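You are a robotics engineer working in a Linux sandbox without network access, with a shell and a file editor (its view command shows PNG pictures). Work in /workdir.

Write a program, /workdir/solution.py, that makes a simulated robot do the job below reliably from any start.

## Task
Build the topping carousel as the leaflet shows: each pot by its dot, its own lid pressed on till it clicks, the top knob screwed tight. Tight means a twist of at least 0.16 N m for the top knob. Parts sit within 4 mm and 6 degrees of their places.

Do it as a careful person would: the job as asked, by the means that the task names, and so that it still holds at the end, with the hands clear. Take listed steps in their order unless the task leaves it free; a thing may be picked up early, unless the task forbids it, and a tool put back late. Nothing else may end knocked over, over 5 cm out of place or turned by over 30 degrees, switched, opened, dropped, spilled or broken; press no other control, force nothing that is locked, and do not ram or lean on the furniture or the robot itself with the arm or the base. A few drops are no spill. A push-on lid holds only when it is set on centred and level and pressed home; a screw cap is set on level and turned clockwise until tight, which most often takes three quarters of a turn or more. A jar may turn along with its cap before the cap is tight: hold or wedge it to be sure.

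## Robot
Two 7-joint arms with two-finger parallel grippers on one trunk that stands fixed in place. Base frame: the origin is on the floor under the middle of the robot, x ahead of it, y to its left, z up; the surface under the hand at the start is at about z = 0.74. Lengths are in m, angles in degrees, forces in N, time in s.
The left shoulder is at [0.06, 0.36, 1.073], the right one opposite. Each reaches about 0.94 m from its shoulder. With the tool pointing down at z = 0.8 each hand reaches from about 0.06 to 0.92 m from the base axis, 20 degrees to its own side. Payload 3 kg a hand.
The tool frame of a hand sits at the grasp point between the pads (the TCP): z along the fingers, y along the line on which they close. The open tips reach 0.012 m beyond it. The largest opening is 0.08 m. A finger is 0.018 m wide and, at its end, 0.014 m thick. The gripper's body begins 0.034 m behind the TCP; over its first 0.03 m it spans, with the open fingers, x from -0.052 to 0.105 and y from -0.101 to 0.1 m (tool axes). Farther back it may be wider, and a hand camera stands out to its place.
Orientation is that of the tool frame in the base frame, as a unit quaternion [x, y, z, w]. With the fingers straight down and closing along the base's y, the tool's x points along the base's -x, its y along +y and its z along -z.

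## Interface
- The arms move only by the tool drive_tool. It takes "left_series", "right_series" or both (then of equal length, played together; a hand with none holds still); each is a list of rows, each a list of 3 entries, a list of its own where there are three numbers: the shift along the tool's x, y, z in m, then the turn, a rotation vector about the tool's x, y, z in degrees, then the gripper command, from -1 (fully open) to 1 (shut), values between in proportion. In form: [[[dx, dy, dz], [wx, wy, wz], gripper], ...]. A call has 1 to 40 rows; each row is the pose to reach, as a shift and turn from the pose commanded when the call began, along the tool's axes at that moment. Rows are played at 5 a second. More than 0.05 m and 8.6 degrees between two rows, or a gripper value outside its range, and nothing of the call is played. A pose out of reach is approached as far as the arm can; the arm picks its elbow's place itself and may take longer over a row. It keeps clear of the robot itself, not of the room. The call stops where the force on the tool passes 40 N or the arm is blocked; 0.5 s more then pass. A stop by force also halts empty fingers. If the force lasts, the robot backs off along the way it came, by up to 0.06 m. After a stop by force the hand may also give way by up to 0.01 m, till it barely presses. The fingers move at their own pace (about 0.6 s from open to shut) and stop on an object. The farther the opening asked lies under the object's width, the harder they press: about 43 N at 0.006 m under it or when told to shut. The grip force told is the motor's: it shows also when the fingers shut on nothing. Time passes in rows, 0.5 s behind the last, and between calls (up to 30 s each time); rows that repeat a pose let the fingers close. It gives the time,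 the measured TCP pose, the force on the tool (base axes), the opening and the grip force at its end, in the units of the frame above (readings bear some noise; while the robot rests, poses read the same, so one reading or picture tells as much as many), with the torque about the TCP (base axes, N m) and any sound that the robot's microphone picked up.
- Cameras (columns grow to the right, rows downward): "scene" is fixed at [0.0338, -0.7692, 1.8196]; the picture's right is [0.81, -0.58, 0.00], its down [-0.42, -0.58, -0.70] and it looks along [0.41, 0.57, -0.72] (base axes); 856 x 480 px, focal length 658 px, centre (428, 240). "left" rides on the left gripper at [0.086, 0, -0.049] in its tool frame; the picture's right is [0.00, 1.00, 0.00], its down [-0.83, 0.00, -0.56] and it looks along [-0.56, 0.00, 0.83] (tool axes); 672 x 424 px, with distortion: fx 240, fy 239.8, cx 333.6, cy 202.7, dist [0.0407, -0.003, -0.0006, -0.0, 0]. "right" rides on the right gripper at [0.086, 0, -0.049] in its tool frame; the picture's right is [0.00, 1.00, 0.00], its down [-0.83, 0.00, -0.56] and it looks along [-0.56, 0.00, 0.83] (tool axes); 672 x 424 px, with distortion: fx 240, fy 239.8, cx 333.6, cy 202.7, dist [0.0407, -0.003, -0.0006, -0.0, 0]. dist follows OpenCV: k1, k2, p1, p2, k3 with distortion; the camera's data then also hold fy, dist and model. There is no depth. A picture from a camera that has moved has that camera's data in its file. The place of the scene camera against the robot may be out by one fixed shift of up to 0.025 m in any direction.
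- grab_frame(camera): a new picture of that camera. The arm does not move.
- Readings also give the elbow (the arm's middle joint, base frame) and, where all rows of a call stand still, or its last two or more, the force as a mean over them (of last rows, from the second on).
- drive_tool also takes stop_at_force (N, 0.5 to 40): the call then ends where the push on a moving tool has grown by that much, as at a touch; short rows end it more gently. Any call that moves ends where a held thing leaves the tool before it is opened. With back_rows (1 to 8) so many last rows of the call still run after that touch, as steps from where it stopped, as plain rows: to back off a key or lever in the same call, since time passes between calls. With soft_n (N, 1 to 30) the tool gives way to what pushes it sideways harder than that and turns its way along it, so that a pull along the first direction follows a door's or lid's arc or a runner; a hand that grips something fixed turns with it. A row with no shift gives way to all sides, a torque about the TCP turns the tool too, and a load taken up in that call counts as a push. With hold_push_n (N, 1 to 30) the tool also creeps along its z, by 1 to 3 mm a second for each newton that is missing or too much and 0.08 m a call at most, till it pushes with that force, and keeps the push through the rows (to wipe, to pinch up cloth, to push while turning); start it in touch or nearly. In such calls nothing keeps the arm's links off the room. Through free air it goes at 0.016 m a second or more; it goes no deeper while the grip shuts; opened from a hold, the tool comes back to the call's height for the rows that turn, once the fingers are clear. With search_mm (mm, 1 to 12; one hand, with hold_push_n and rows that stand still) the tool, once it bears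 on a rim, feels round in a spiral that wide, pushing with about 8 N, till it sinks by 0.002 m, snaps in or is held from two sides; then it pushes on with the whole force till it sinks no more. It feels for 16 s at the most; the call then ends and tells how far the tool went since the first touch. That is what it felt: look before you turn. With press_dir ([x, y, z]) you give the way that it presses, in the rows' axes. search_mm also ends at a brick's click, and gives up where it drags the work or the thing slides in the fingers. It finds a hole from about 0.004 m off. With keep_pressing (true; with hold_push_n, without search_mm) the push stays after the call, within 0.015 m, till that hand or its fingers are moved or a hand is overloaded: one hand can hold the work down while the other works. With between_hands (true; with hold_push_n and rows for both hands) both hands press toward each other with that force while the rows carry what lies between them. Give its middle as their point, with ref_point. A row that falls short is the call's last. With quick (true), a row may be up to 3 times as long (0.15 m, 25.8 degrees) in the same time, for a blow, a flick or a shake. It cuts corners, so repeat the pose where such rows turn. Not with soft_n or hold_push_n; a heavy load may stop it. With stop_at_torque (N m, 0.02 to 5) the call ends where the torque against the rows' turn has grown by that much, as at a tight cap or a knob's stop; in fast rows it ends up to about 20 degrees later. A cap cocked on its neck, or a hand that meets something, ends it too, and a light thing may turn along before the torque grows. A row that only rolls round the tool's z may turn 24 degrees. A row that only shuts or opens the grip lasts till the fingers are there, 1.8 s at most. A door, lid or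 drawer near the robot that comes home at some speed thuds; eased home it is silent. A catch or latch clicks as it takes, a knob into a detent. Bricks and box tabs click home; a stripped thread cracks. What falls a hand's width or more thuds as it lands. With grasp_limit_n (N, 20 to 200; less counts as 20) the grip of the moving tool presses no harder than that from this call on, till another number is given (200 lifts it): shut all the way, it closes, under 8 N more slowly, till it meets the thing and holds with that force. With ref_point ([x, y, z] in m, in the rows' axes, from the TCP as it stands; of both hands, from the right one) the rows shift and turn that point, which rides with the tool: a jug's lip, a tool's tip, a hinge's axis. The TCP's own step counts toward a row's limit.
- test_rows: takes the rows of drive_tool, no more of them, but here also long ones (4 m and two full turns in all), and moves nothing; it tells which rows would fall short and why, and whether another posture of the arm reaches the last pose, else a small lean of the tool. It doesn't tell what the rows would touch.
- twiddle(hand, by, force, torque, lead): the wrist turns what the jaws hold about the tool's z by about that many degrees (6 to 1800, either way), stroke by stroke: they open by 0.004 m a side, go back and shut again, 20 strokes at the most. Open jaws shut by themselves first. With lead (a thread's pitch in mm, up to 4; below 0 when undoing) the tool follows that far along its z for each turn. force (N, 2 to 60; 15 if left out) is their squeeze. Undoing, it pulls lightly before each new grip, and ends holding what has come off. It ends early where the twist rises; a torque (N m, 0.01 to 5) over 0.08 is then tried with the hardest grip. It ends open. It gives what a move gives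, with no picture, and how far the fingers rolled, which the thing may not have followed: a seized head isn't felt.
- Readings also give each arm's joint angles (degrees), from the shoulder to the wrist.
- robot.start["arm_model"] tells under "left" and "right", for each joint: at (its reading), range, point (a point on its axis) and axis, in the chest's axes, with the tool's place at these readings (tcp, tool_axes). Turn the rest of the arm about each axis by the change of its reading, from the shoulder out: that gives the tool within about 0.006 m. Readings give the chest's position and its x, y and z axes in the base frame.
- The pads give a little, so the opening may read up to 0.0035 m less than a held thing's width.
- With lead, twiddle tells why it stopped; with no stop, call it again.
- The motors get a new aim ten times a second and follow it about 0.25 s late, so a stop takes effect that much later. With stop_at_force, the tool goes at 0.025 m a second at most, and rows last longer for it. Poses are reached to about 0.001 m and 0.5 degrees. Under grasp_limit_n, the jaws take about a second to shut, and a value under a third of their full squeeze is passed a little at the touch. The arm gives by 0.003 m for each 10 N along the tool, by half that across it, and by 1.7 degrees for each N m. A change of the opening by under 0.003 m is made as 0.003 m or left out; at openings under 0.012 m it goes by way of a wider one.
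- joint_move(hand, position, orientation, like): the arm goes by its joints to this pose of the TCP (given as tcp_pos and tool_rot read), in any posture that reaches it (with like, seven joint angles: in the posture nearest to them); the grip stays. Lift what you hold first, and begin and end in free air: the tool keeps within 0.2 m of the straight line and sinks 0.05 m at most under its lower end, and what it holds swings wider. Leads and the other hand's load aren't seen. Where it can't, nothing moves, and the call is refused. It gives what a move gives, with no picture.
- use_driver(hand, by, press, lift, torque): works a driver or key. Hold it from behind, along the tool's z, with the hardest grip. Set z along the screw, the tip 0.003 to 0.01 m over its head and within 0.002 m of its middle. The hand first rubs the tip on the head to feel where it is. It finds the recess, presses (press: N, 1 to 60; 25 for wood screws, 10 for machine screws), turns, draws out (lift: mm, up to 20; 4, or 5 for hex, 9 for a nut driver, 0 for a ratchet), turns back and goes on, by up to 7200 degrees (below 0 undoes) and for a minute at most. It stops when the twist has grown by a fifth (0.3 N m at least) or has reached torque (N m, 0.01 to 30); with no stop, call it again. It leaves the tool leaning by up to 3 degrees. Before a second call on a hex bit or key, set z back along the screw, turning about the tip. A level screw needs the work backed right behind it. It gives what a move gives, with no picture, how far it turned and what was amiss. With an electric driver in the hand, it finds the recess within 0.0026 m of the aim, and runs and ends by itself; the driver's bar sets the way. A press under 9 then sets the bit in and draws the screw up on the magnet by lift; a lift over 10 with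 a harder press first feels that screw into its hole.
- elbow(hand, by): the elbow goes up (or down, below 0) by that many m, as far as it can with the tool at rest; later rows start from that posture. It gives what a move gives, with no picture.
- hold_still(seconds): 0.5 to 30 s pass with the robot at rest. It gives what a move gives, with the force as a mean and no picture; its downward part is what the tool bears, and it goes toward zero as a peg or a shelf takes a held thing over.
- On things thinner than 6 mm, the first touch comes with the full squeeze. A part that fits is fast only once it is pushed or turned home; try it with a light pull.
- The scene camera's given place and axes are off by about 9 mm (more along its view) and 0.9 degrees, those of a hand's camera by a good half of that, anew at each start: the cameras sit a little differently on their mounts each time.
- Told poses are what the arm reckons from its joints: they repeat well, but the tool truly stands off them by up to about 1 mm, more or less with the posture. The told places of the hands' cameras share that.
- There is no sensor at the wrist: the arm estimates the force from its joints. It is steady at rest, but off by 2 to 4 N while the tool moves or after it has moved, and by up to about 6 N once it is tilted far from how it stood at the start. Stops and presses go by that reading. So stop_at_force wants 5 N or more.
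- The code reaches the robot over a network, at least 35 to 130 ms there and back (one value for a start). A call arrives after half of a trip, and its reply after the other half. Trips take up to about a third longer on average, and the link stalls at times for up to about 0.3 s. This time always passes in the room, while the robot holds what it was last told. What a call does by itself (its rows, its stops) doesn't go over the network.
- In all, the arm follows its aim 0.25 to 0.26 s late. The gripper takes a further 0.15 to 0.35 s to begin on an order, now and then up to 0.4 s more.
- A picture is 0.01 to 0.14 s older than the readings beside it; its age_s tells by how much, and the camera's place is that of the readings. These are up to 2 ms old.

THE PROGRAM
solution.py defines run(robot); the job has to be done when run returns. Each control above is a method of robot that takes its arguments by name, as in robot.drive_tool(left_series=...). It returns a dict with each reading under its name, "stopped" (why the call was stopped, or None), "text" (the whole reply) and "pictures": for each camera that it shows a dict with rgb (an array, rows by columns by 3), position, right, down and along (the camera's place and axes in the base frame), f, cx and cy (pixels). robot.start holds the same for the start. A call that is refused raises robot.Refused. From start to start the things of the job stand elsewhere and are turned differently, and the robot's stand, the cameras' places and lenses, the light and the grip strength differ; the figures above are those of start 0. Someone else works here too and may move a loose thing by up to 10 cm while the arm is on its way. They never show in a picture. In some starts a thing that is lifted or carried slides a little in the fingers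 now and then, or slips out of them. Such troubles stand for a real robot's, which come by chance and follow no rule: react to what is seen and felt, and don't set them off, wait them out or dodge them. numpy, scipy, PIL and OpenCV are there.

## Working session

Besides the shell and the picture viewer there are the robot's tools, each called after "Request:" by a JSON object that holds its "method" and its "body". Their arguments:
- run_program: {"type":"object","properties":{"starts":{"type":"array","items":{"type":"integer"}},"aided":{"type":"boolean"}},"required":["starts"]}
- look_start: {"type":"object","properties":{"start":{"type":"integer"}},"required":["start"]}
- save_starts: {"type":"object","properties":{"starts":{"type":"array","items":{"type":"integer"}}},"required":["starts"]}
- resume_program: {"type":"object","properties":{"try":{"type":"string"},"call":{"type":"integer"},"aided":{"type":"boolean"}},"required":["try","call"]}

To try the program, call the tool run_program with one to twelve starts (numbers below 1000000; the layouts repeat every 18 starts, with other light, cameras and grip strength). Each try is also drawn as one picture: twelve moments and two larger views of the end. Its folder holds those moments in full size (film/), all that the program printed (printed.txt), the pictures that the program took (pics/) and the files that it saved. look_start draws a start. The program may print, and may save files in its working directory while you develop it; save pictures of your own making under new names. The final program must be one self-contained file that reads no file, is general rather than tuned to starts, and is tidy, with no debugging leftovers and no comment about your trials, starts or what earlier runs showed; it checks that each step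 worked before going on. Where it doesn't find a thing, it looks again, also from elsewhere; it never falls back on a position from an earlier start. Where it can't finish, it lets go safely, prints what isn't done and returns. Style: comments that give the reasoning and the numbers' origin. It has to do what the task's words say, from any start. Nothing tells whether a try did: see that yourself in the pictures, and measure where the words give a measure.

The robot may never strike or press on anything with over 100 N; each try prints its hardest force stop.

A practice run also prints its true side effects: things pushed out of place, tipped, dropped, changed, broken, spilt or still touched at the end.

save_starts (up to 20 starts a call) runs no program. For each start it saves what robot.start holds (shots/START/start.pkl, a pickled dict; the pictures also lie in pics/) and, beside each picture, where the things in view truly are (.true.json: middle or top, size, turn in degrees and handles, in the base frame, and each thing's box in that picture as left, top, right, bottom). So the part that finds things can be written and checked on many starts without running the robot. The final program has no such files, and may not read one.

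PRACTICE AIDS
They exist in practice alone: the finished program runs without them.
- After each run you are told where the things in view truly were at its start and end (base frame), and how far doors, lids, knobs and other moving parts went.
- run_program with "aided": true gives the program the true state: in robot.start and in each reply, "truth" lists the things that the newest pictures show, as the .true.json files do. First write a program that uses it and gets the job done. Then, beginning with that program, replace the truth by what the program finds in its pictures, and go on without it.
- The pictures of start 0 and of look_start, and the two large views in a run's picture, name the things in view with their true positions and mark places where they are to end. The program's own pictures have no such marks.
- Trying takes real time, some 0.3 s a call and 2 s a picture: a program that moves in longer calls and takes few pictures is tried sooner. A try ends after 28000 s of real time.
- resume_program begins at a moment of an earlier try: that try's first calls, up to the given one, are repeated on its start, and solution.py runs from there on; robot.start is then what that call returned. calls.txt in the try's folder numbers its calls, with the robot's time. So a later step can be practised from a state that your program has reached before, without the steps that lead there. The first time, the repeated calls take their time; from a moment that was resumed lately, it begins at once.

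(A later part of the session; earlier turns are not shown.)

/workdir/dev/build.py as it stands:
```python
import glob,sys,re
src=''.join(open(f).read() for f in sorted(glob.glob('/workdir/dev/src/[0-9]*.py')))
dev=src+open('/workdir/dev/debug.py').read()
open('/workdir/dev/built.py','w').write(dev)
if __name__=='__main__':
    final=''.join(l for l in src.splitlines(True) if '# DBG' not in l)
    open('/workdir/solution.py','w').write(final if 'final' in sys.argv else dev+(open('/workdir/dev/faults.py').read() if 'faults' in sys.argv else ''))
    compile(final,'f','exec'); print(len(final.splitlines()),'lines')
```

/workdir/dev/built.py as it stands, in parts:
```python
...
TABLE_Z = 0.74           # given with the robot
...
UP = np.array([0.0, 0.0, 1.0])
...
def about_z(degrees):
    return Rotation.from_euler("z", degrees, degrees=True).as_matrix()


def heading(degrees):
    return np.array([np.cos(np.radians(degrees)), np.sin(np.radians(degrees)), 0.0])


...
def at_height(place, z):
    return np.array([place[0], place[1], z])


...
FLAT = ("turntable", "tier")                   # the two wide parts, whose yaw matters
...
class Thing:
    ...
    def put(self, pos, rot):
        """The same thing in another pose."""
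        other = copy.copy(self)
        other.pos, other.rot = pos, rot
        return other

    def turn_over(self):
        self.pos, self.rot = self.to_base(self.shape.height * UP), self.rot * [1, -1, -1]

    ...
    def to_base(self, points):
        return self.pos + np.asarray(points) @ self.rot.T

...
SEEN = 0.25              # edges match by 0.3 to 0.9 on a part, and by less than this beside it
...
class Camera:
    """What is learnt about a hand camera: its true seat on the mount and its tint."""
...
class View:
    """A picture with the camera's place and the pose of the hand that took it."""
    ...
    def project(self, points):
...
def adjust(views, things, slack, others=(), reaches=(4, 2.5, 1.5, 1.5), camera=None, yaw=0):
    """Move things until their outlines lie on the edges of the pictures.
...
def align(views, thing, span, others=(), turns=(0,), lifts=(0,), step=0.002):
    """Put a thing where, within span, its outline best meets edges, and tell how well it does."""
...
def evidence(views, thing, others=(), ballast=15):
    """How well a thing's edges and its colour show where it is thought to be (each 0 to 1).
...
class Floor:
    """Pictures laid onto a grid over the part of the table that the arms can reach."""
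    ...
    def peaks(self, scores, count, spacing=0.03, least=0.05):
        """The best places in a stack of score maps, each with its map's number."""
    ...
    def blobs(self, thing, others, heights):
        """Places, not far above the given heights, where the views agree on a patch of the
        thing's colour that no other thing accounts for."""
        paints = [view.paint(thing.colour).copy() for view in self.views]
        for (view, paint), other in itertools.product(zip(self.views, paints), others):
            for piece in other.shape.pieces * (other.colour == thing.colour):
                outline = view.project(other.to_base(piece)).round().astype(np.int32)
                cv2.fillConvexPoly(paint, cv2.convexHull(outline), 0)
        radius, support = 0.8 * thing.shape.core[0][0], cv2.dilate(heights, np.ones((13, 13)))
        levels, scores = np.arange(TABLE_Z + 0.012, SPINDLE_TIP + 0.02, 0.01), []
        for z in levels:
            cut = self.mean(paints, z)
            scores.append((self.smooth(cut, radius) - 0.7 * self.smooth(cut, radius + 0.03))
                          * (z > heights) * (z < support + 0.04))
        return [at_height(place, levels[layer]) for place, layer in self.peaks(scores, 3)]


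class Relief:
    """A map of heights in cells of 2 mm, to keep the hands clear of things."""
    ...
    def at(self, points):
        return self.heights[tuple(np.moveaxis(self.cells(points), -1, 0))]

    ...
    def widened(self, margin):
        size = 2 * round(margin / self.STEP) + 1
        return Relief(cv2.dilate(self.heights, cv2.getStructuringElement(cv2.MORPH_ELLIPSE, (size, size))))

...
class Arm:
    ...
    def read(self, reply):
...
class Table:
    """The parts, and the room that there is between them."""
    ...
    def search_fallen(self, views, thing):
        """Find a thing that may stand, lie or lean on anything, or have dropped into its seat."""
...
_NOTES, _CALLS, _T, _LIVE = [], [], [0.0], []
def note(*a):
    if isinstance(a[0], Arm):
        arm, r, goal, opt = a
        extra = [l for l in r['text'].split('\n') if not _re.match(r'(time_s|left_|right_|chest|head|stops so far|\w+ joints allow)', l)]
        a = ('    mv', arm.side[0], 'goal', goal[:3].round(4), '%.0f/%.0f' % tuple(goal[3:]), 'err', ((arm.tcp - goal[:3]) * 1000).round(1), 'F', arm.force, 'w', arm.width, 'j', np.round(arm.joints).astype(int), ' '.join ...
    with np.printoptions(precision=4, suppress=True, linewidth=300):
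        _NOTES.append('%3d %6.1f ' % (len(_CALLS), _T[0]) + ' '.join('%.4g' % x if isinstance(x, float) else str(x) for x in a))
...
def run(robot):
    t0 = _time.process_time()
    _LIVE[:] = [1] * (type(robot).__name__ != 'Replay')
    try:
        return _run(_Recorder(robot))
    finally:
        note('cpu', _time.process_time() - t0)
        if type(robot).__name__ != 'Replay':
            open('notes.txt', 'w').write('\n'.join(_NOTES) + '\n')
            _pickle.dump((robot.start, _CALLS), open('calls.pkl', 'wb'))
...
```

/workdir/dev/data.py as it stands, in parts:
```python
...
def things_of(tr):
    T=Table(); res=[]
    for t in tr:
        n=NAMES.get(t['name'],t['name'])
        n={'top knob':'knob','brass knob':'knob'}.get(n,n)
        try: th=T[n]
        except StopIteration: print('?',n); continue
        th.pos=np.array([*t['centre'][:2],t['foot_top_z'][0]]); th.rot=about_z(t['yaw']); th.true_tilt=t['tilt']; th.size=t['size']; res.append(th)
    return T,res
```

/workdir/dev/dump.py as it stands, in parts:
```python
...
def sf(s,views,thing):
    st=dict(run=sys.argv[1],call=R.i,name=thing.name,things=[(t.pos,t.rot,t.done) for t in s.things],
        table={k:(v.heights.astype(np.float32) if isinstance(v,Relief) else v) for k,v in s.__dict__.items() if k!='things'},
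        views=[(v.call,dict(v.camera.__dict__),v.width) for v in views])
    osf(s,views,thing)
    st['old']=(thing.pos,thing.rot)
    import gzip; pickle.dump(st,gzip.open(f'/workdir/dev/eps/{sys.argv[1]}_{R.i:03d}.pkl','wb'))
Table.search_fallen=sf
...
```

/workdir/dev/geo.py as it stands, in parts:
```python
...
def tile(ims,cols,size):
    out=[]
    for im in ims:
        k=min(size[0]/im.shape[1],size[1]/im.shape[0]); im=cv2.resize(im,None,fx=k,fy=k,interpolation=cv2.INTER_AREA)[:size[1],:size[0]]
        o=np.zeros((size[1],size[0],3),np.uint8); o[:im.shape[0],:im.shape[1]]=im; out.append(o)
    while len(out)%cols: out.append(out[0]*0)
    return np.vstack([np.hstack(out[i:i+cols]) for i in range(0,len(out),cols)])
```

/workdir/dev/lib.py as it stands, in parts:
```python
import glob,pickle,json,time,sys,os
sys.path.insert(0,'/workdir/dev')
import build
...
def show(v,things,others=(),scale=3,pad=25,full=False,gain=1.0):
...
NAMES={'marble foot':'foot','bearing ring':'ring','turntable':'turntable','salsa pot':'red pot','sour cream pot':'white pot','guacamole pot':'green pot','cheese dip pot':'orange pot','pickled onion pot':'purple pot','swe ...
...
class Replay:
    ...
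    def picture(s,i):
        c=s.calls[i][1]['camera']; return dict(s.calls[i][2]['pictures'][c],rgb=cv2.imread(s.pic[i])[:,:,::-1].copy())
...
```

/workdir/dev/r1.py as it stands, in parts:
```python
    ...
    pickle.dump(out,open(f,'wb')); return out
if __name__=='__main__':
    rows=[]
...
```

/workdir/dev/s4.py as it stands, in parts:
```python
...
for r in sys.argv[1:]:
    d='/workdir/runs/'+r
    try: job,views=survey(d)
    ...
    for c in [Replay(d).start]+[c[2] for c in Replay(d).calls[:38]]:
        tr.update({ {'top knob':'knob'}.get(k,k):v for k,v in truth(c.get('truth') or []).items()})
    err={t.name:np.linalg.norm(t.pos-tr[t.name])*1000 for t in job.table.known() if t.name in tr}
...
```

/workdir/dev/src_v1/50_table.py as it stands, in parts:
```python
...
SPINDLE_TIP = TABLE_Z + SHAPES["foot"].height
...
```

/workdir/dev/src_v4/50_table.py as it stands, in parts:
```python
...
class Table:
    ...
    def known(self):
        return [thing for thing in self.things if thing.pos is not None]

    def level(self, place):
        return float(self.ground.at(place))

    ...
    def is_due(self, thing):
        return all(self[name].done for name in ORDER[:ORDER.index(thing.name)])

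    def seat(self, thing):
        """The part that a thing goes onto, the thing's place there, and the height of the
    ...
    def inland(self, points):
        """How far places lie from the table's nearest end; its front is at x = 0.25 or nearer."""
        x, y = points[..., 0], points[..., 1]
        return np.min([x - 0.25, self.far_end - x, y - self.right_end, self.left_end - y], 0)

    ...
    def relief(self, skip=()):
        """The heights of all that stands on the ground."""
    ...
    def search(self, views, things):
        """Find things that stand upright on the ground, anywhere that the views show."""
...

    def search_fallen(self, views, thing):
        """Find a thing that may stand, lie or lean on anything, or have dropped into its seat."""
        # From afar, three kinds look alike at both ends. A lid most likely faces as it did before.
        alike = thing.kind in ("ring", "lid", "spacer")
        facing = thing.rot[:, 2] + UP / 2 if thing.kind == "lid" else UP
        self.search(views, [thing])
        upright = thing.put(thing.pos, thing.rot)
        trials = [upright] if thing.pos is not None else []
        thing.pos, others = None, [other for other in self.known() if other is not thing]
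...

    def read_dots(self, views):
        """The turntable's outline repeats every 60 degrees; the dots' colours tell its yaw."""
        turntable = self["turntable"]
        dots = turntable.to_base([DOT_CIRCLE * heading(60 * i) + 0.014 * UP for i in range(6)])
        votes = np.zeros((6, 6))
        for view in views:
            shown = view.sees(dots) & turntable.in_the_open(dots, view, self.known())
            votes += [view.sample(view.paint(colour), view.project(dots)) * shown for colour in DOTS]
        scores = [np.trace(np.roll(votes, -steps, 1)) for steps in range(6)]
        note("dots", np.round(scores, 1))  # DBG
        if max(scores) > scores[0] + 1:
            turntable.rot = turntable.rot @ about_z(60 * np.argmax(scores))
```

```bash
cd /workdir; ls runs | sed 's/_.*//' | uniq -c | tr '\n' ' '; echo; grep -B1 "TROUBLE.*slipped" runs/0{1,2}*/notes.txt | grep -v "^--" | grep -v "runs/024\|runs/025\|runs/026" | sed 's/notes.txt//; s/ j \[.*\] / /; s/(left hand)//; s/(right hand)//; s/: the held thing.*//' | cut -c6-190
```

```text
      1 002       1 003       1 004       1 005       1 006       1 007       1 008       1 009       1 010       6 011       6 012       4 013       2 014       4 015       1 016       1 017       9 018       4 019       6 020       6 021       8 022       4 023       6 024       1 025       1 026       6 027       6 028       6 029 
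014_start0/- 74  129.0     mv l goal [0.6046 0.4079 0.8062] 80/-40 err [-0.1 -0.2 -0.3] F [-3.  -3.   2.6] w 0  stopped in row 3 
014_start0/: 74  129.0 TROUBLE turntable it slipped out of the fingers
015_start0/- 79  146.4     mv l goal [0.5463 0.0848 0.8894] 20/0 err [ -5.4 -55.3  -8.2] F [-0.1 -1.7  1.3] w 0.021  stopped in row 7 
015_start0/: 79  146.4 TROUBLE yellow pot it slipped out of the fingers
015_start7/-269  511.6     mv l goal [0.6762 0.3692 0.9626] -160/15 err [-187.5 -202.3    0.7] F [-0.3  0.9 -1. ] w 0  heard: thud|stopped in row 5 
015_start7/:269  511.6 TROUBLE green lid it slipped out of the fingers
015_start8/-381  692.5     mv r goal [0.6751 0.2161 0.906 ] 30/15 err [ -45.6 -297.1  -69.5] F [ 1.8  0.4 -0.8] w 0  stopped in row 8 
015_start8/:381  692.5 TROUBLE red lid it slipped out of the fingers
019_start8/- 43   87.9     mv l goal [0.6825 0.3013 0.9619] -100/-40 err [ -98.1  439.7 -154.8] F [-0.6  0.9 -0.8] w 0  stopped in row 7 
019_start8/: 43   87.9 TROUBLE ring it slipped out of the fingers
021_start0/-133  314.9     mv l goal [0.6965 0.1722 0.8595] -150/0 err [   5.4 -158.2  -20.6] F [-1.3 -2.5 -1. ] w 0  stopped in row 12 
021_start0/:133  314.9 TROUBLE green pot it slipped out of the fingers
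021_start13/-274  638.8     mv l goal [0.6433 0.0991 0.8751] -160/-15 err [-129.3 -328.5  -95.8] F [-0.5 -1.3 -0.8] w 0  stopped in row 9 
021_start13/:274  638.8 TROUBLE red lid it slipped out of the fingers
021_start13/-337  793.7     mv l goal [0.42   0.46   0.7721] -120/20 err [283.5 185.4   8.7] F [ 0.9 -0.6 -3.4] w 0  stopped in row 15 
021_start13/:337  793.7 TROUBLE knob it slipped out of the fingers
021_start7/-127  298.2     mv l goal [0.6731 0.2865 0.8588] -80/0 err [  4.6 -91.  -21.7] F [-0.5  0.2 -0.5] w 0  stopped in row 9 
021_start7/:127  298.2 TROUBLE white pot it slipped out of the fingers
021_start8/- 87  195.5     mv l goal [0.6072 0.3466 0.8586] -40/0 err [ -49.5 -173.2  -37.7] F [-0.6  1.7 -0.1] w 0  stopped in row 8 
021_start8/: 87  195.5 TROUBLE purple pot it slipped out of the fingers
021_start8/-220  490.6     mv l goal [0.6845 0.3892 0.875 ] -100/0 err [-255.4 -205.2 -102.3] F [-1.   0.6  1.8] w 0  stopped in row 14 
021_start8/:220  490.6 TROUBLE orange lid it slipped out of the fingers
021_start8/-341  780.3     mv l goal [0.42   0.54   0.7734] -40/-35 err [352.  215.    9.3] F [0.  1.7 0.8] w 0  stopped in row 8 
021_start8/:341  780.3 TROUBLE knob it slipped out of the fingers
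023_start2/-226  474.4     mv l goal [0.6542 0.2039 0.874 ] -100/0 err [-242.1 -102.3 -103.5] F [1.  1.9 0.6] w 0  stopped in row 18 
023_start2/:226  474.4 TROUBLE orange lid it slipped out of the fingers
023_start2/-315  689.8     mv r goal [0.6482 0.1203 0.9921] -60/-40 err [-186.8   75.7 -148.7] F [-1.1  0.  -0.6] w 0  stopped in row 9 
023_start2/:315  689.8 TROUBLE spacer it slipped out of the fingers
023_start4/- 57  131.2     mv l goal [0.5605 0.0457 0.9614] -120/-40 err [-151.7  410.4 -184.4] F [0.6 1.  0.6] w 0.0291  stopped in row 11 
023_start4/: 57  131.2 TROUBLE ring it slipped out of the fingers
023_start4/- 89  212.3     mv l goal [0.5627 0.0469 0.9771] -120/-40 err [  29.3  225.5 -121. ] F [ 0.5  1.  -0.1] w 0  stopped in row 4 
023_start4/: 89  212.3 TROUBLE turntable it slipped out of the fingers
027_start21/- 58  138.1     mv l goal [0.6227 0.14   0.9768] -140/-40 err [-12.1 182.7 -60.6] F [-2.   0.5  0.5] w 0  stopped in row 7 
027_start21/: 58  138.1 TROUBLE turntable it slipped out of the fingers
027_start21/-263  647.7     mv r goal [ 0.38  -0.08   0.773] 40/-20 err [  50.2 -118.6    1.1] F [-1.5 -2.1  0.7] w 0  stopped in row 9 
027_start21/:263  647.7 TROUBLE red lid it slipped out of the fingers
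029_start30/-218  516.5     mv r goal [0.6643 0.2169 0.8768] 210/-15 err [  33.8 -287.5  -89. ] F [ 1.6 -0.5  0.4] w 0  stopped in row 17 
029_start30/:218  516.5 TROUBLE green lid it slipped out of the fingers
029_start32/-126  269.2     mv l goal [0.688  0.1924 0.8585] -80/0 err [ 11.3 -27.9  -9.1] F [-0.5  1.1 -0.4] w 0  stopped in row 9 
029_start32/:126  269.2 TROUBLE white pot it slipped out of the fingers
```

```bash
cd /workdir/dev; cat > bench.py <<'EOF'
"""Offline check of the search for fallen things, on the kept episodes."""
from lib import *
import gzip
_R={}
def load(f):
    st=pickle.load(gzip.open(f,'rb')); st.setdefault('run',os.path.basename(os.path.dirname(f)))
    if st['run'] not in _R: _R.clear(); _R[st['run']]=Replay('/workdir/runs/'+st['run'])
    R=_R[st['run']]; tb=Table()
    for t,(p,r,d) in zip(tb.things,st['things']): t.pos,t.rot,t.done=p,r,d
    for k,v in st['table'].items(): setattr(tb,k,Relief(v) if isinstance(v,np.ndarray) and v.ndim==2 else v)
    views=[]
    for call,cd,w in st['views']:
        cam=Camera.__new__(Camera); cam.__dict__.update(cd); views.append(View(R.picture(call),cam,w))
    tr=None
    for call,_,_ in st['views']:
        for t in R.calls[call][2].get('truth') or []:
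            if tname(t['name'])==st['name']: tr=t
    return st,tb,views,tr
def tname(n):
    if n in NAMES: return NAMES[n]
    return {'top knob':'knob'}.get(n,n)
def files(pats):
    return [f for f in sorted(glob.glob('/workdir/dev/eps/*.pkl'))+sorted(glob.glob('/workdir/runs/*/ep_*.pkl')) if not pats or any(a in f for a in pats)]
def label(f): return f.replace('/workdir/','').replace('dev/eps/','').replace('runs/','').replace('/ep','').replace('.pkl','').replace('start','s')
def one(f):
    st,tb,views,tr=load(f); th=tb[st['name']]; p,r=st['old']
    o=th.put(p,r) if p is not None else None
    built._NOTES.clear(); t0=time.process_time(); tb.search_fallen(views,th); dt=time.process_time()-t0
    ref=(np.array(tr['centre']),tr['tilt'],'T') if tr else (o.to_base([0,0,o.shape.height/2]),round(o.tilt),'o') if o else None
    m=[l for l in built._NOTES if 'fallen' in l]
    if th.pos is None: res='none'
    else:
        c=th.to_base([0,0,th.shape.height/2]); res='err %3.0f tilt %3.0f m %s'%(np.linalg.norm(c-ref[0])*1000 if ref else -1,th.tilt,m[-1].split()[-1])
    return '%-14s %-12s ref %s %3s %s | %s | %.0fs'%(label(f),th.name,np.round(ref[0],3) if ref else None,ref and ref[1],ref and ref[2],res,dt)
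if __name__=='__main__':
    import multiprocessing as mp
    with mp.Pool(2) as P:
        for l in P.imap(one,files(sys.argv[1:]),chunksize=2): print(l,flush=True)
EOF
OMP_NUM_THREADS=1 OPENBLAS_NUM_THREADS=1 timeout 570 python3 bench.py
```

```text
024_s10_168    yellow lid   ref [0.46  0.1   0.746]   0 o | err   0 tilt   0 m 0.590 | 4s
024_s10_315    tier         ref [0.805 0.336 0.755]   0 T | err   1 tilt   0 m 0.777 | 28s
024_s10_417    knob         ref [0.647 0.28  0.928]   1 o | err   0 tilt   1 m 0.206 | 6s
024_s10_449    knob         ref [0.644 0.281 0.921]   1 o | err   0 tilt   0 m 0.353 | 5s
024_s10_473    knob         ref [0.646 0.281 0.928]   0 o | err   0 tilt   0 m 0.205 | 6s
024_s10_514    green bottle ref [0.667 0.102 0.789]   0 T | err   1 tilt   0 m 0.501 | 11s
024_s10_544    red bottle   ref [0.404 0.325 0.758]  90 T | err  30 tilt  85 m 0.158 | 9s
024_s10_562    red bottle   ref [0.417 0.306 0.758]  90 T | err   1 tilt  91 m 0.476 | 10s
024_s10_584    red bottle   ref [0.443 0.362 0.785]   0 T | err   1 tilt   0 m 0.496 | 9s
024_s11_261    red lid      ref [ 0.659 -0.012  0.751] 180 T | err   1 tilt   0 m 0.627 | 5s
024_s12_049    ring         ref [0.766 0.598 0.75 ]   0 T | err   1 tilt   0 m 0.432 | 4s
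024_s12_062    ring         ref [0.766 0.598 0.75 ]   0 T | err   1 tilt   0 m 0.419 | 4s
024_s12_075    ring         ref [0.766 0.598 0.75 ]   0 T | err   1 tilt   0 m 0.426 | 4s
024_s12_212    yellow lid   ref [ 0.657 -0.248  0.751]   0 o | err   0 tilt   0 m 0.660 | 4s
024_s12_230    yellow lid   ref [0.49  0.067 0.747]   0 o | err   0 tilt   0 m 0.515 | 4s
024_s12_351    spacer       ref [0.575 0.457 0.774]   0 T | err   0 tilt   0 m 0.526 | 3s
024_s12_383    tier         ref [0.772 0.44  0.759]   0 T | err   1 tilt   0 m 0.832 | 26s
024_s12_416    knob         ref [0.668 0.357 0.758]   0 o | err   0 tilt   0 m 0.496 | 7s
024_s12_484    knob         ref [0.585 0.179 0.932]   2 o | err   0 tilt   2 m 0.159 | 6s
024_s14_164    yellow lid   ref [0.469 0.111 0.747]   0 o | err   0 tilt   0 m 0.577 | 4s
024_s14_281    red lid      ref [ 0.384 -0.007  0.747]   0 T | err   2 tilt   0 m 0.546 | 4s
024_s14_314    spacer       ref [0.583 0.239 0.803]  90 T | err 359 tilt  67 m 0.167 | 3s
024_s15_055    ring         ref [0.682 0.211 0.77 ]   0 T | err 247 tilt  74 m 0.127 | 4s
024_s15_070    ring         ref [0.682 0.211 0.77 ]   0 T | err 226 tilt  11 m 0.301 | 4s
024_s15_088    ring         ref [0.682 0.211 0.77 ]   0 T | err 322 tilt   6 m 0.210 | 4s
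024_s15_107    ring         ref [0.682 0.211 0.77 ]   0 T | err 497 tilt  46 m 0.131 | 4s
024_s15_116    ring         ref [0.682 0.211 0.77 ]   0 T | err 338 tilt  10 m 0.154 | 4s
024_s15_129    ring         ref [0.682 0.211 0.77 ]   0 T | err   1 tilt   2 m 0.243 | 3s
024_s15_213    orange pot   ref [ 0.729 -0.049  0.765]   0 T | err   2 tilt   0 m 0.682 | 9s
024_s15_288    yellow lid   ref [ 0.601 -0.062  0.751]   0 o | err   0 tilt   0 m 0.648 | 4s
024_s15_319    purple lid   ref [ 0.795 -0.215  0.751]   0 o | err   0 tilt   0 m 0.551 | 4s
024_s15_423    red lid      ref [ 0.547 -0.143  0.755]   7 T | err   3 tilt   0 m 0.578 | 4s
024_s15_474    tier         ref [0.807 0.413 0.759]   0 T | err   1 tilt   0 m 0.831 | 29s
024_s15_560    knob         ref [0.568 0.148 0.839] 167 o | err  97 tilt 147 m 0.185 | 7s
024_s15_572    knob         ref [0.667 0.174 0.929]   1 o | err   0 tilt   1 m 0.348 | 5s
024_s15_608    green bottle ref [0.659 0.119 0.923]   3 T | err   1 tilt   2 m 0.414 | 9s
024_s15_626    red bottle   ref [0.847 0.24  0.758]  90 T | err   1 tilt  92 m 0.399 | 9s
024_s9_165     yellow lid   ref [ 0.538 -0.026  0.751]   0 o | err   0 tilt   0 m 0.657 | 4s
024_s9_232     green lid    ref [ 0.637 -0.081  0.751]   0 T | err   1 tilt   0 m 0.529 | 4s
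024_s9_372     tier         ref [0.669 0.257 0.817]  89 T | err 327 tilt  53 m 0.146 | 17s
027_s19_161    yellow lid   ref [ 0.737 -0.158  0.751] 179 o | err   0 tilt   0 m 0.619 | 5s
027_s19_181    yellow lid   ref [ 0.418 -0.168  0.768]  95 o | err   1 tilt  91 m 0.351 | 4s
027_s19_199    yellow lid   ref [ 0.416 -0.16   0.747] 179 o | err   4 tilt   0 m 0.533 | 4s
027_s19_219    yellow lid   ref [ 0.417 -0.145  0.768]  91 o | err   0 tilt  89 m 0.376 | 4s
028_s24_405    tier         ref [0.668 0.274 0.891]   3 T | err   2 tilt   1 m 0.429 | 18s
028_s26_177    purple lid   ref [ 0.734 -0.075  0.75 ]   0 o | err   0 tilt   0 m 0.525 | 4s
028_s26_193    purple lid   ref [ 0.734 -0.075  0.75 ]   0 o | err   0 tilt   0 m 0.519 | 5s
028_s26_209    purple lid   ref [ 0.734 -0.075  0.75 ]   0 o | err   0 tilt   0 m 0.519 | 4s
028_s26_322    white pot    ref [0.757 0.26  0.802]   0 T | err   4 tilt   2 m 0.317 | 6s
029_s29_315    knob         ref [0.661 0.179 0.921]   1 o | err   0 tilt   1 m 0.343 | 6s
029_s30_049    ring         ref [0.696 0.605 0.75 ]   0 T | err   1 tilt   0 m 0.419 | 4s
029_s30_227    green lid    ref [ 0.711 -0.132  0.751]   0 T | err   1 tilt   0 m 0.583 | 4s
029_s32_135    white pot    ref [0.711 0.119 0.761]   0 T | err   2 tilt   0 m 0.580 | 9s
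029_s34_048    ring         ref [0.744 0.615 0.75 ]   0 T | err  10 tilt   0 m 0.210 | 5s
```

```bash
cd /workdir/dev; cat > v1.py <<'EOF'
from bench import *
ims=[]
for pat in sys.argv[1:]:
    f=files([pat])[0]; st,tb,views,tr=load(f); th=tb[st['name']]
    c=np.array(tr['centre']) if tr else th.put(*st['old']).to_base([0,0,0.01])
    for v in views[:3]:
        u=v.project(c[None])[0].round().astype(int); im=np.pad(np.clip(v.image*(0.6+0.4*v.free[...,None]),0,255).astype(np.uint8),((400,400),(400,400),(0,0)))
        u=np.clip(u,-300,[900,700])+400; im=im[u[1]-70:u[1]+70,u[0]-105:u[0]+105,::-1][::-1,::-1]
        im=cv2.resize(im,None,fx=2,fy=2,interpolation=cv2.INTER_CUBIC); cv2.putText(im,label(f)+' '+th.name,(2,14),0,0.5,(255,255,255),1); ims.append(im)
cv2.imwrite('m.png',np.vstack([np.hstack(ims[i:i+3]) for i in range(0,len(ims),3)]))
EOF
python3 v1.py 024_start14_314 024_start15_055 024_start15_560 024_start9_372 029_start34/ep_048
```

```text
(no output)
```

View /workdir/dev/m.png

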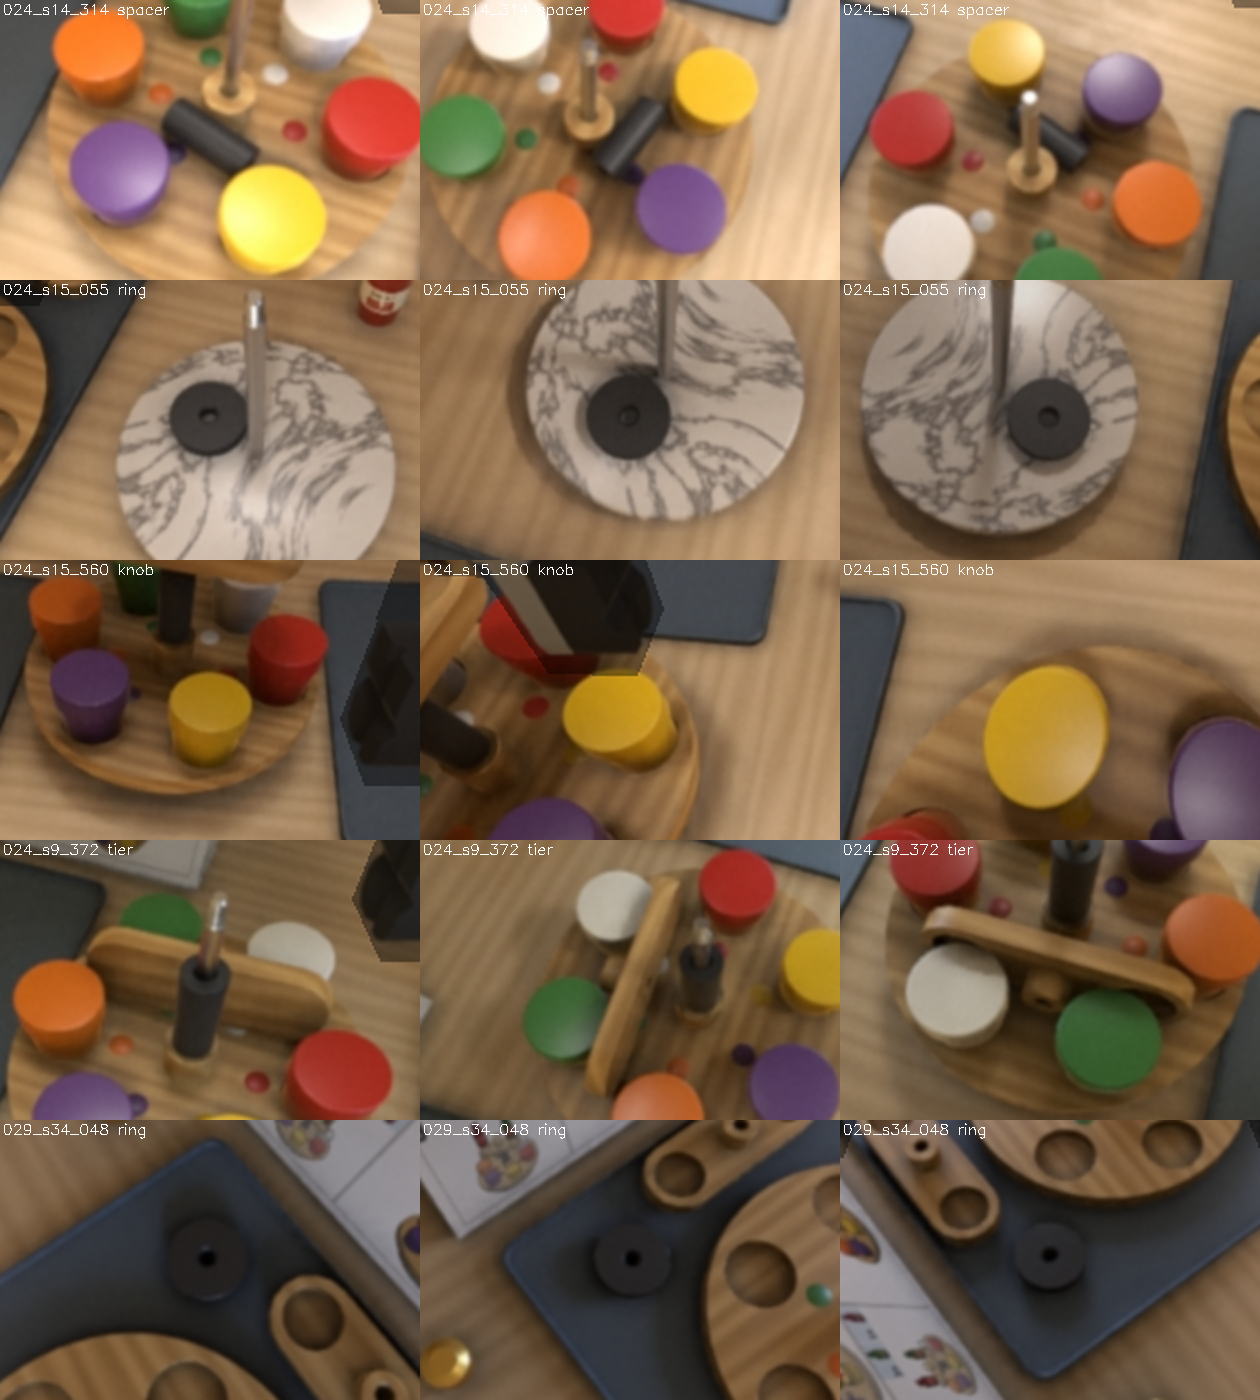

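```bash
cd /workdir/dev; cat > /tmp/e.py <<'EOF'
import sys; sys.path.insert(0,'/workdir/dev'); from sub import sub
s=open('/workdir/dev/src/50_table.py').read()
a=s.index('    def search_fallen('); b=s.index('    def read_dots(')
new='''    def merit(self, views, trial, others, surface):
        """How well a pose explains the pictures; 0 if they don't show it, or nothing bears it.
        Heavy ballast favours the pose that explains the most edges."""
        edges, colour = evidence(views, trial, others)
        skin = trial.to_base(trial.shape.skin)
        borne = (skin[:, 2] - surface.at(skin)).min() < 0.006 and trial.bottom > TABLE_Z - 0.004
        merit = evidence(views, trial, others, ballast=40 * len(views))[0] * np.sqrt(colour)
        note("  trial", trial.name, trial.to_base(trial.shape.height / 2 * UP), "tilt %.0f e %.2f c %.2f m %.3f" % (trial.tilt, edges, colour, merit), borne and self.inland(trial.pos) > 0)  # DBG
        return merit * (edges > SEEN and colour > 0.25 and borne and self.inland(trial.pos) > 0)

    def search_fallen(self, views, thing):
        """Find a thing that may stand, lie or lean on anything, or have dropped into its seat."""
        def nearest(place):
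            return sorted(views, key=lambda view: np.linalg.norm(view.eye - place))[:4]

        # From afar, three kinds look alike at both ends. A lid most likely faces as it did before.
        alike = thing.kind in ("ring", "lid", "spacer")
        facing = thing.rot[:, 2] + UP / 2 if thing.kind == "lid" else UP
        others = [other for other in self.known() if other is not thing]
        surface = Relief(np.maximum(self.relief([thing]).heights, self.ground.heights))
        floor, support = Floor(views), surface.widened(0.006)
        heights = np.where(self.inland(floor.points) > 0, surface.at(floor.points), np.inf)
        spins = {"tier": range(0, 180, 15), "turntable": range(0, 60, 15)}.get(thing.kind, [0])
        tilts = range(0, 46 if thing.kind in FLAT else 91 if alike else 181, 15)
        turns = [Rotation.from_rotvec(tilt * heading(azimuth), degrees=True).as_matrix() @ about_z(spin)
                 for tilt in tilts for spin in spins for azimuth
                 in np.linspace(0, 360, max(1, round(24 * np.sin(np.radians(tilt)))), endpoint=False)]
        starts = [[thing.put(place - z * turn[:, 2], turn) for turn in turns for _, z in thing.shape.core]
                  for place in floor.blobs(thing, others, heights)]
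        if self.is_due(thing):
            starts.insert(0, [thing.put(self.seat(thing)[1], about_z(spin)) for spin in spins])

        # A free fit always does a little better than one held upright, which gets a head start.
        self.search(views, [thing])
        best = 0.0 if thing.pos is None else 1.15 * self.merit(nearest(thing.pos), thing, others, support)
        for count, poses in enumerate(starts):
            if count > 1 and best > 0.35:      # look-alikes stay under 0.3
                break
            near = nearest(poses[0].pos)
            scores = [align(near, pose, 0.012, others, lifts=np.arange(-0.012, 0.013, 0.004), step=0.003)
                      for pose in poses]
            for trial in [poses[index] for index in np.argsort(scores)[-8:]]:
                adjust(near, [trial], (0.01, 0.01, 0.01, 15, 15, 15), others, (5, 4, 3, 2, 1.5, 1.5))
                merit = self.merit(near, trial, others, support)
                if merit > best:
                    thing.pos, thing.rot, best = trial.pos, trial.rot, merit
        if thing.pos is None:
            return
        if alike and thing.rot[:, 2] @ facing < 0:
            thing.turn_over()
        if thing.tilt < 4 and abs(thing.pos[2] - self.level(thing.pos)) < 0.004:
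            thing.rot = about_z(thing.yaw)
        if thing.kind == "turntable":
            self.read_dots(views)
        note("fallen", thing.name, thing.pos, thing.rot[:, 2], "tilt %.0f m %.3f" % (thing.tilt, best))  # DBG

'''
open('/workdir/dev/src/50_table.py','w').write(s[:a]+new+s[b:])
sub(3,'''        thing's colour that no other thing accounts for."""''','''        thing's colour that no other thing accounts for. Those near its last place come first."""''')
sub(3,'''        levels, scores = np.arange(TABLE_Z + 0.012, SPINDLE_TIP + 0.02, 0.01), []
''','''        levels, scores = np.arange(TABLE_Z + 0.012, SPINDLE_TIP + 0.02, 0.01), []
        likely = 1 if thing.pos is None else 1 + 2 * self.near(thing.pos, 0.15)
''')
sub(3,'''                          * (z > heights) * (z < support + 0.04))
        return [at_height(place, levels[layer]) for place, layer in self.peaks(scores, 3)]''','''                          * (z > heights) * (z < support + 0.04) * likely)
        return [at_height(place, levels[layer]) for place, layer in self.peaks(scores, 6)]''')
EOF
python3 /tmp/e.py; python3 - <<'EOF'
s=open('/workdir/dev/bench.py').read()
s=s.replace("""    return '%-14s""","""    best={True:(0,''),False:(0,'')}
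    for l in built._NOTES:
        g=re.search(r'trial .*\\[(.*)\\] tilt (\\d+) e (\\S+) c (\\S+) m (\\S+) (\\w+)',l)
        if g and ref and g[6]=='True':
            ok=np.linalg.norm(np.array(g[1].split(),float)-ref[0])<0.008
            best[bool(ok)]=max(best[bool(ok)],(float(g[5]),'e %s c %s m %s'%(g[3],g[4],g[5][:4])+('' if ok else ' at %s'%np.round(np.array(g[1].split(),float),2))))
    res+=' | true '+best[True][1]+' | false '+best[False][1]
    return '%-14s""").replace("import gzip\n","import gzip,re\n")
open('/workdir/dev/bench.py','w').write(s)
EOF
OMP_NUM_THREADS=1 OPENBLAS_NUM_THREADS=1 timeout 570 python3 bench.py 10_4 10_54 10_56 12_48 14_31 15_0 15_1 15_5 15_6 9_37 19_18 26/ep_32 29/ep 34/ep 32/ep | sed 's/ref //'
```

```text
024_s10_417    knob         [0.647 0.28  0.928]   1 o | err   0 tilt   1 m 0.206 | true e 0.52 c 0.91 m 0.20 | false e 0.34 c 0.97 m 0.18 at [0.55 0.25 0.84] | 23s
024_s10_449    knob         [0.644 0.281 0.921]   1 o | err   0 tilt   0 m 0.353 | true e 0.61 c 0.79 m 0.35 | false e 0.43 c 0.84 m 0.22 at [0.64 0.28 0.91] | 5s
024_s10_473    knob         [0.646 0.281 0.928]   0 o | err   0 tilt   0 m 0.205 | true e 0.51 c 0.91 m 0.20 | false e 0.36 c 0.96 m 0.20 at [0.55 0.24 0.84] | 23s
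024_s10_544    red bottle   [0.404 0.325 0.758]  90 T | err   1 tilt  92 m 0.426 | true e 0.60 c 0.86 m 0.42 | false e 0.19 c 0.00 m 0.00 at [0.64 0.34 0.91] | 9s
024_s10_562    red bottle   [0.417 0.306 0.758]  90 T | err   1 tilt  91 m 0.477 | true e 0.67 c 0.87 m 0.47 | false e 0.41 c 0.83 m 0.28 at [0.41 0.31 0.77] | 9s
024_s12_484    knob         [0.585 0.179 0.932]   2 o | err 135 tilt 164 m 0.167 | true e 0.52 c 0.88 m 0.15 | false e 0.29 c 0.96 m 0.16 at [0.49 0.14 0.84] | 22s
024_s14_314    spacer       [0.583 0.239 0.803]  90 T | err   1 tilt  89 m 0.216 | true e 0.52 c 0.42 m 0.21 | false e 0.41 c 0.67 m 0.17 at [0.56 0.27 0.8 ] | 18s
024_s15_055    ring         [0.682 0.211 0.77 ]   0 T | err   1 tilt   3 m 0.232 | true e 0.66 c 0.29 m 0.23 | false e 0.32 c 0.59 m 0.14 at [ 0.75 -0.09  0.77] | 8s
024_s15_070    ring         [0.682 0.211 0.77 ]   0 T | err 225 tilt   6 m 0.279 | true  | false e 0.51 c 0.79 m 0.27 at [ 0.68 -0.01  0.75] | 9s
024_s15_088    ring         [0.682 0.211 0.77 ]   0 T | err 310 tilt   6 m 0.172 | true  | false e 0.41 c 0.62 m 0.17 at [ 0.68 -0.1   0.75] | 8s
024_s15_107    ring         [0.682 0.211 0.77 ]   0 T | none | true  | false  | 7s
024_s15_116    ring         [0.682 0.211 0.77 ]   0 T | none | true  | false e 0.15 c 0.27 m 0.03 at [0.66 0.19 0.78] | 7s
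024_s15_129    ring         [0.682 0.211 0.77 ]   0 T | err 447 tilt  83 m 0.123 | true  | false e 0.32 c 0.33 m 0.12 at [0.26 0.07 0.77] | 8s
024_s15_560    knob         [0.568 0.148 0.839] 167 o | err   7 tilt 130 m 0.201 | true e 0.36 c 0.96 m 0.20 | false e 0.35 c 0.96 m 0.19 at [0.57 0.16 0.84] | 23s
024_s15_572    knob         [0.667 0.174 0.929]   1 o | err   0 tilt   1 m 0.349 | true e 0.59 c 0.86 m 0.34 | false e 0.42 c 0.80 m 0.18 at [0.6  0.14 0.82] | 23s
024_s15_608    green bottle [0.659 0.119 0.923]   3 T | err   1 tilt   2 m 0.414 | true e 0.63 c 0.86 m 0.41 | false e 0.44 c 0.86 m 0.26 at [0.66 0.12 0.88] | 11s
024_s15_626    red bottle   [0.847 0.24  0.758]  90 T | err   1 tilt  92 m 0.399 | true e 0.60 c 0.80 m 0.39 | false e 0.37 c 0.70 m 0.23 at [0.85 0.24 0.77] | 11s
024_s9_372     tier         [0.669 0.257 0.817]  89 T | none | true  | false e 0.22 c 0.78 m 0.15 at [0.74 0.32 0.81] | 56s
027_s19_181    yellow lid   [ 0.418 -0.168  0.768]  95 o | err   1 tilt  91 m 0.352 | true e 0.60 c 0.72 m 0.35 | false e 0.33 c 0.35 m 0.07 at [0.6  0.26 0.81] | 2s
028_s26_322    white pot    [0.757 0.26  0.802]   0 T | err   4 tilt   1 m 0.319 | true e 0.63 c 0.47 m 0.31 | false e 0.62 c 0.48 m 0.31 at [0.76 0.26 0.79] | 27s
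029_s29_315    knob         [0.661 0.179 0.921]   1 o | err   0 tilt   1 m 0.343 | true e 0.61 c 0.76 m 0.34 | false e 0.52 c 0.62 m 0.18 at [0.66 0.12 0.88] | 23s
029_s32_135    white pot    [0.711 0.119 0.761]   0 T | err   2 tilt   0 m 0.580 | true e 0.69 c 0.90 m 0.50 | false e 0.45 c 0.00 m 0.00 at [0.69 0.2  0.78] | 8s
029_s34_048    ring         [0.744 0.615 0.75 ]   0 T | err  10 tilt   0 m 0.210 | true  | false e 0.30 c 0.76 m 0.18 at [0.75 0.62 0.75] | 9s
```

```bash
cd /workdir/dev; grep -A42 "TROUBLE ring" ../runs/029_start34/notes.txt | grep -v "route\| mv \|tilt [1-9]" | cut -c1-170; cat > v2.py <<'EOF'
from bench import *
f=files([sys.argv[1]])[0]; st,tb,views,tr=load(f); th=tb[st['name']]
o=th.put(*st['old']); t=th.put(np.array([*tr['centre'][:2],tr['foot_top_z'][0]]),np.eye(3))
others=[x for x in tb.known() if x is not th]
ims=[show(v,[p],others,scale=4,pad=25,gain=2.2) for p in (o,t) for v in views]
for p in (o,t): print(p.pos,[np.round(evidence([v],p,others),2) for v in views])
adjust(views,[t],(0.002,0.002,0.001,0,0,0),others,(2,1.5)); print(t.pos,evidence(views,t,others))
cv2.imwrite('m.png',tile(ims,3,(420,380)))
EOF
python3 v2.py 029_start34/ep_048
```

```text
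 39   89.1 TROUBLE ring something has been moved
 41   93.2 ===== ring find
 41   93.2 find ring
 48  109.3   trial ring [0.747 0.624 0.744] e 0.31 c 0.75
 48  109.3   trial ring [0.785 0.586 0.744] e 0.07 c 0.68
 48  109.3   trial ring [0.727 0.602 0.744] e 0.11 c 0.74
 48  109.3   trial ring [0.733 0.579 0.744] e 0.04 c 0.66
 48  109.3   trial ring [0.669 0.656 0.744] e 0.03 c 0.29
 48  109.3   trial ring [0.425 0.762 0.74 ] e -0.04 c 0.01
 48  109.3   trial ring [0.691 0.637 0.744] e 0.07 c 0.42
 48  109.3   trial ring [0.628 0.66  0.744] e 0.09 c 0.27
 48  109.3 found ring [0.7466 0.6242 0.7436] 8.741e-17 0.2668
 48  109.3   trial ring [0.7466 0.6242 0.7436] tilt 0 e 0.30 c 0.76 m 0.210
[0.7466 0.6242 0.7436] [array([0.21, 0.76]), array([0.29, 0.69]), array([0.3 , 0.64])]
[0.744 0.615 0.744] [array([0.41, 0.71]), array([0.51, 0.6 ]), array([0.51, 0.5 ])]
[0.7424 0.6146 0.7433] (np.float64(0.602437222449283), np.float64(0.6570820519418428))
```

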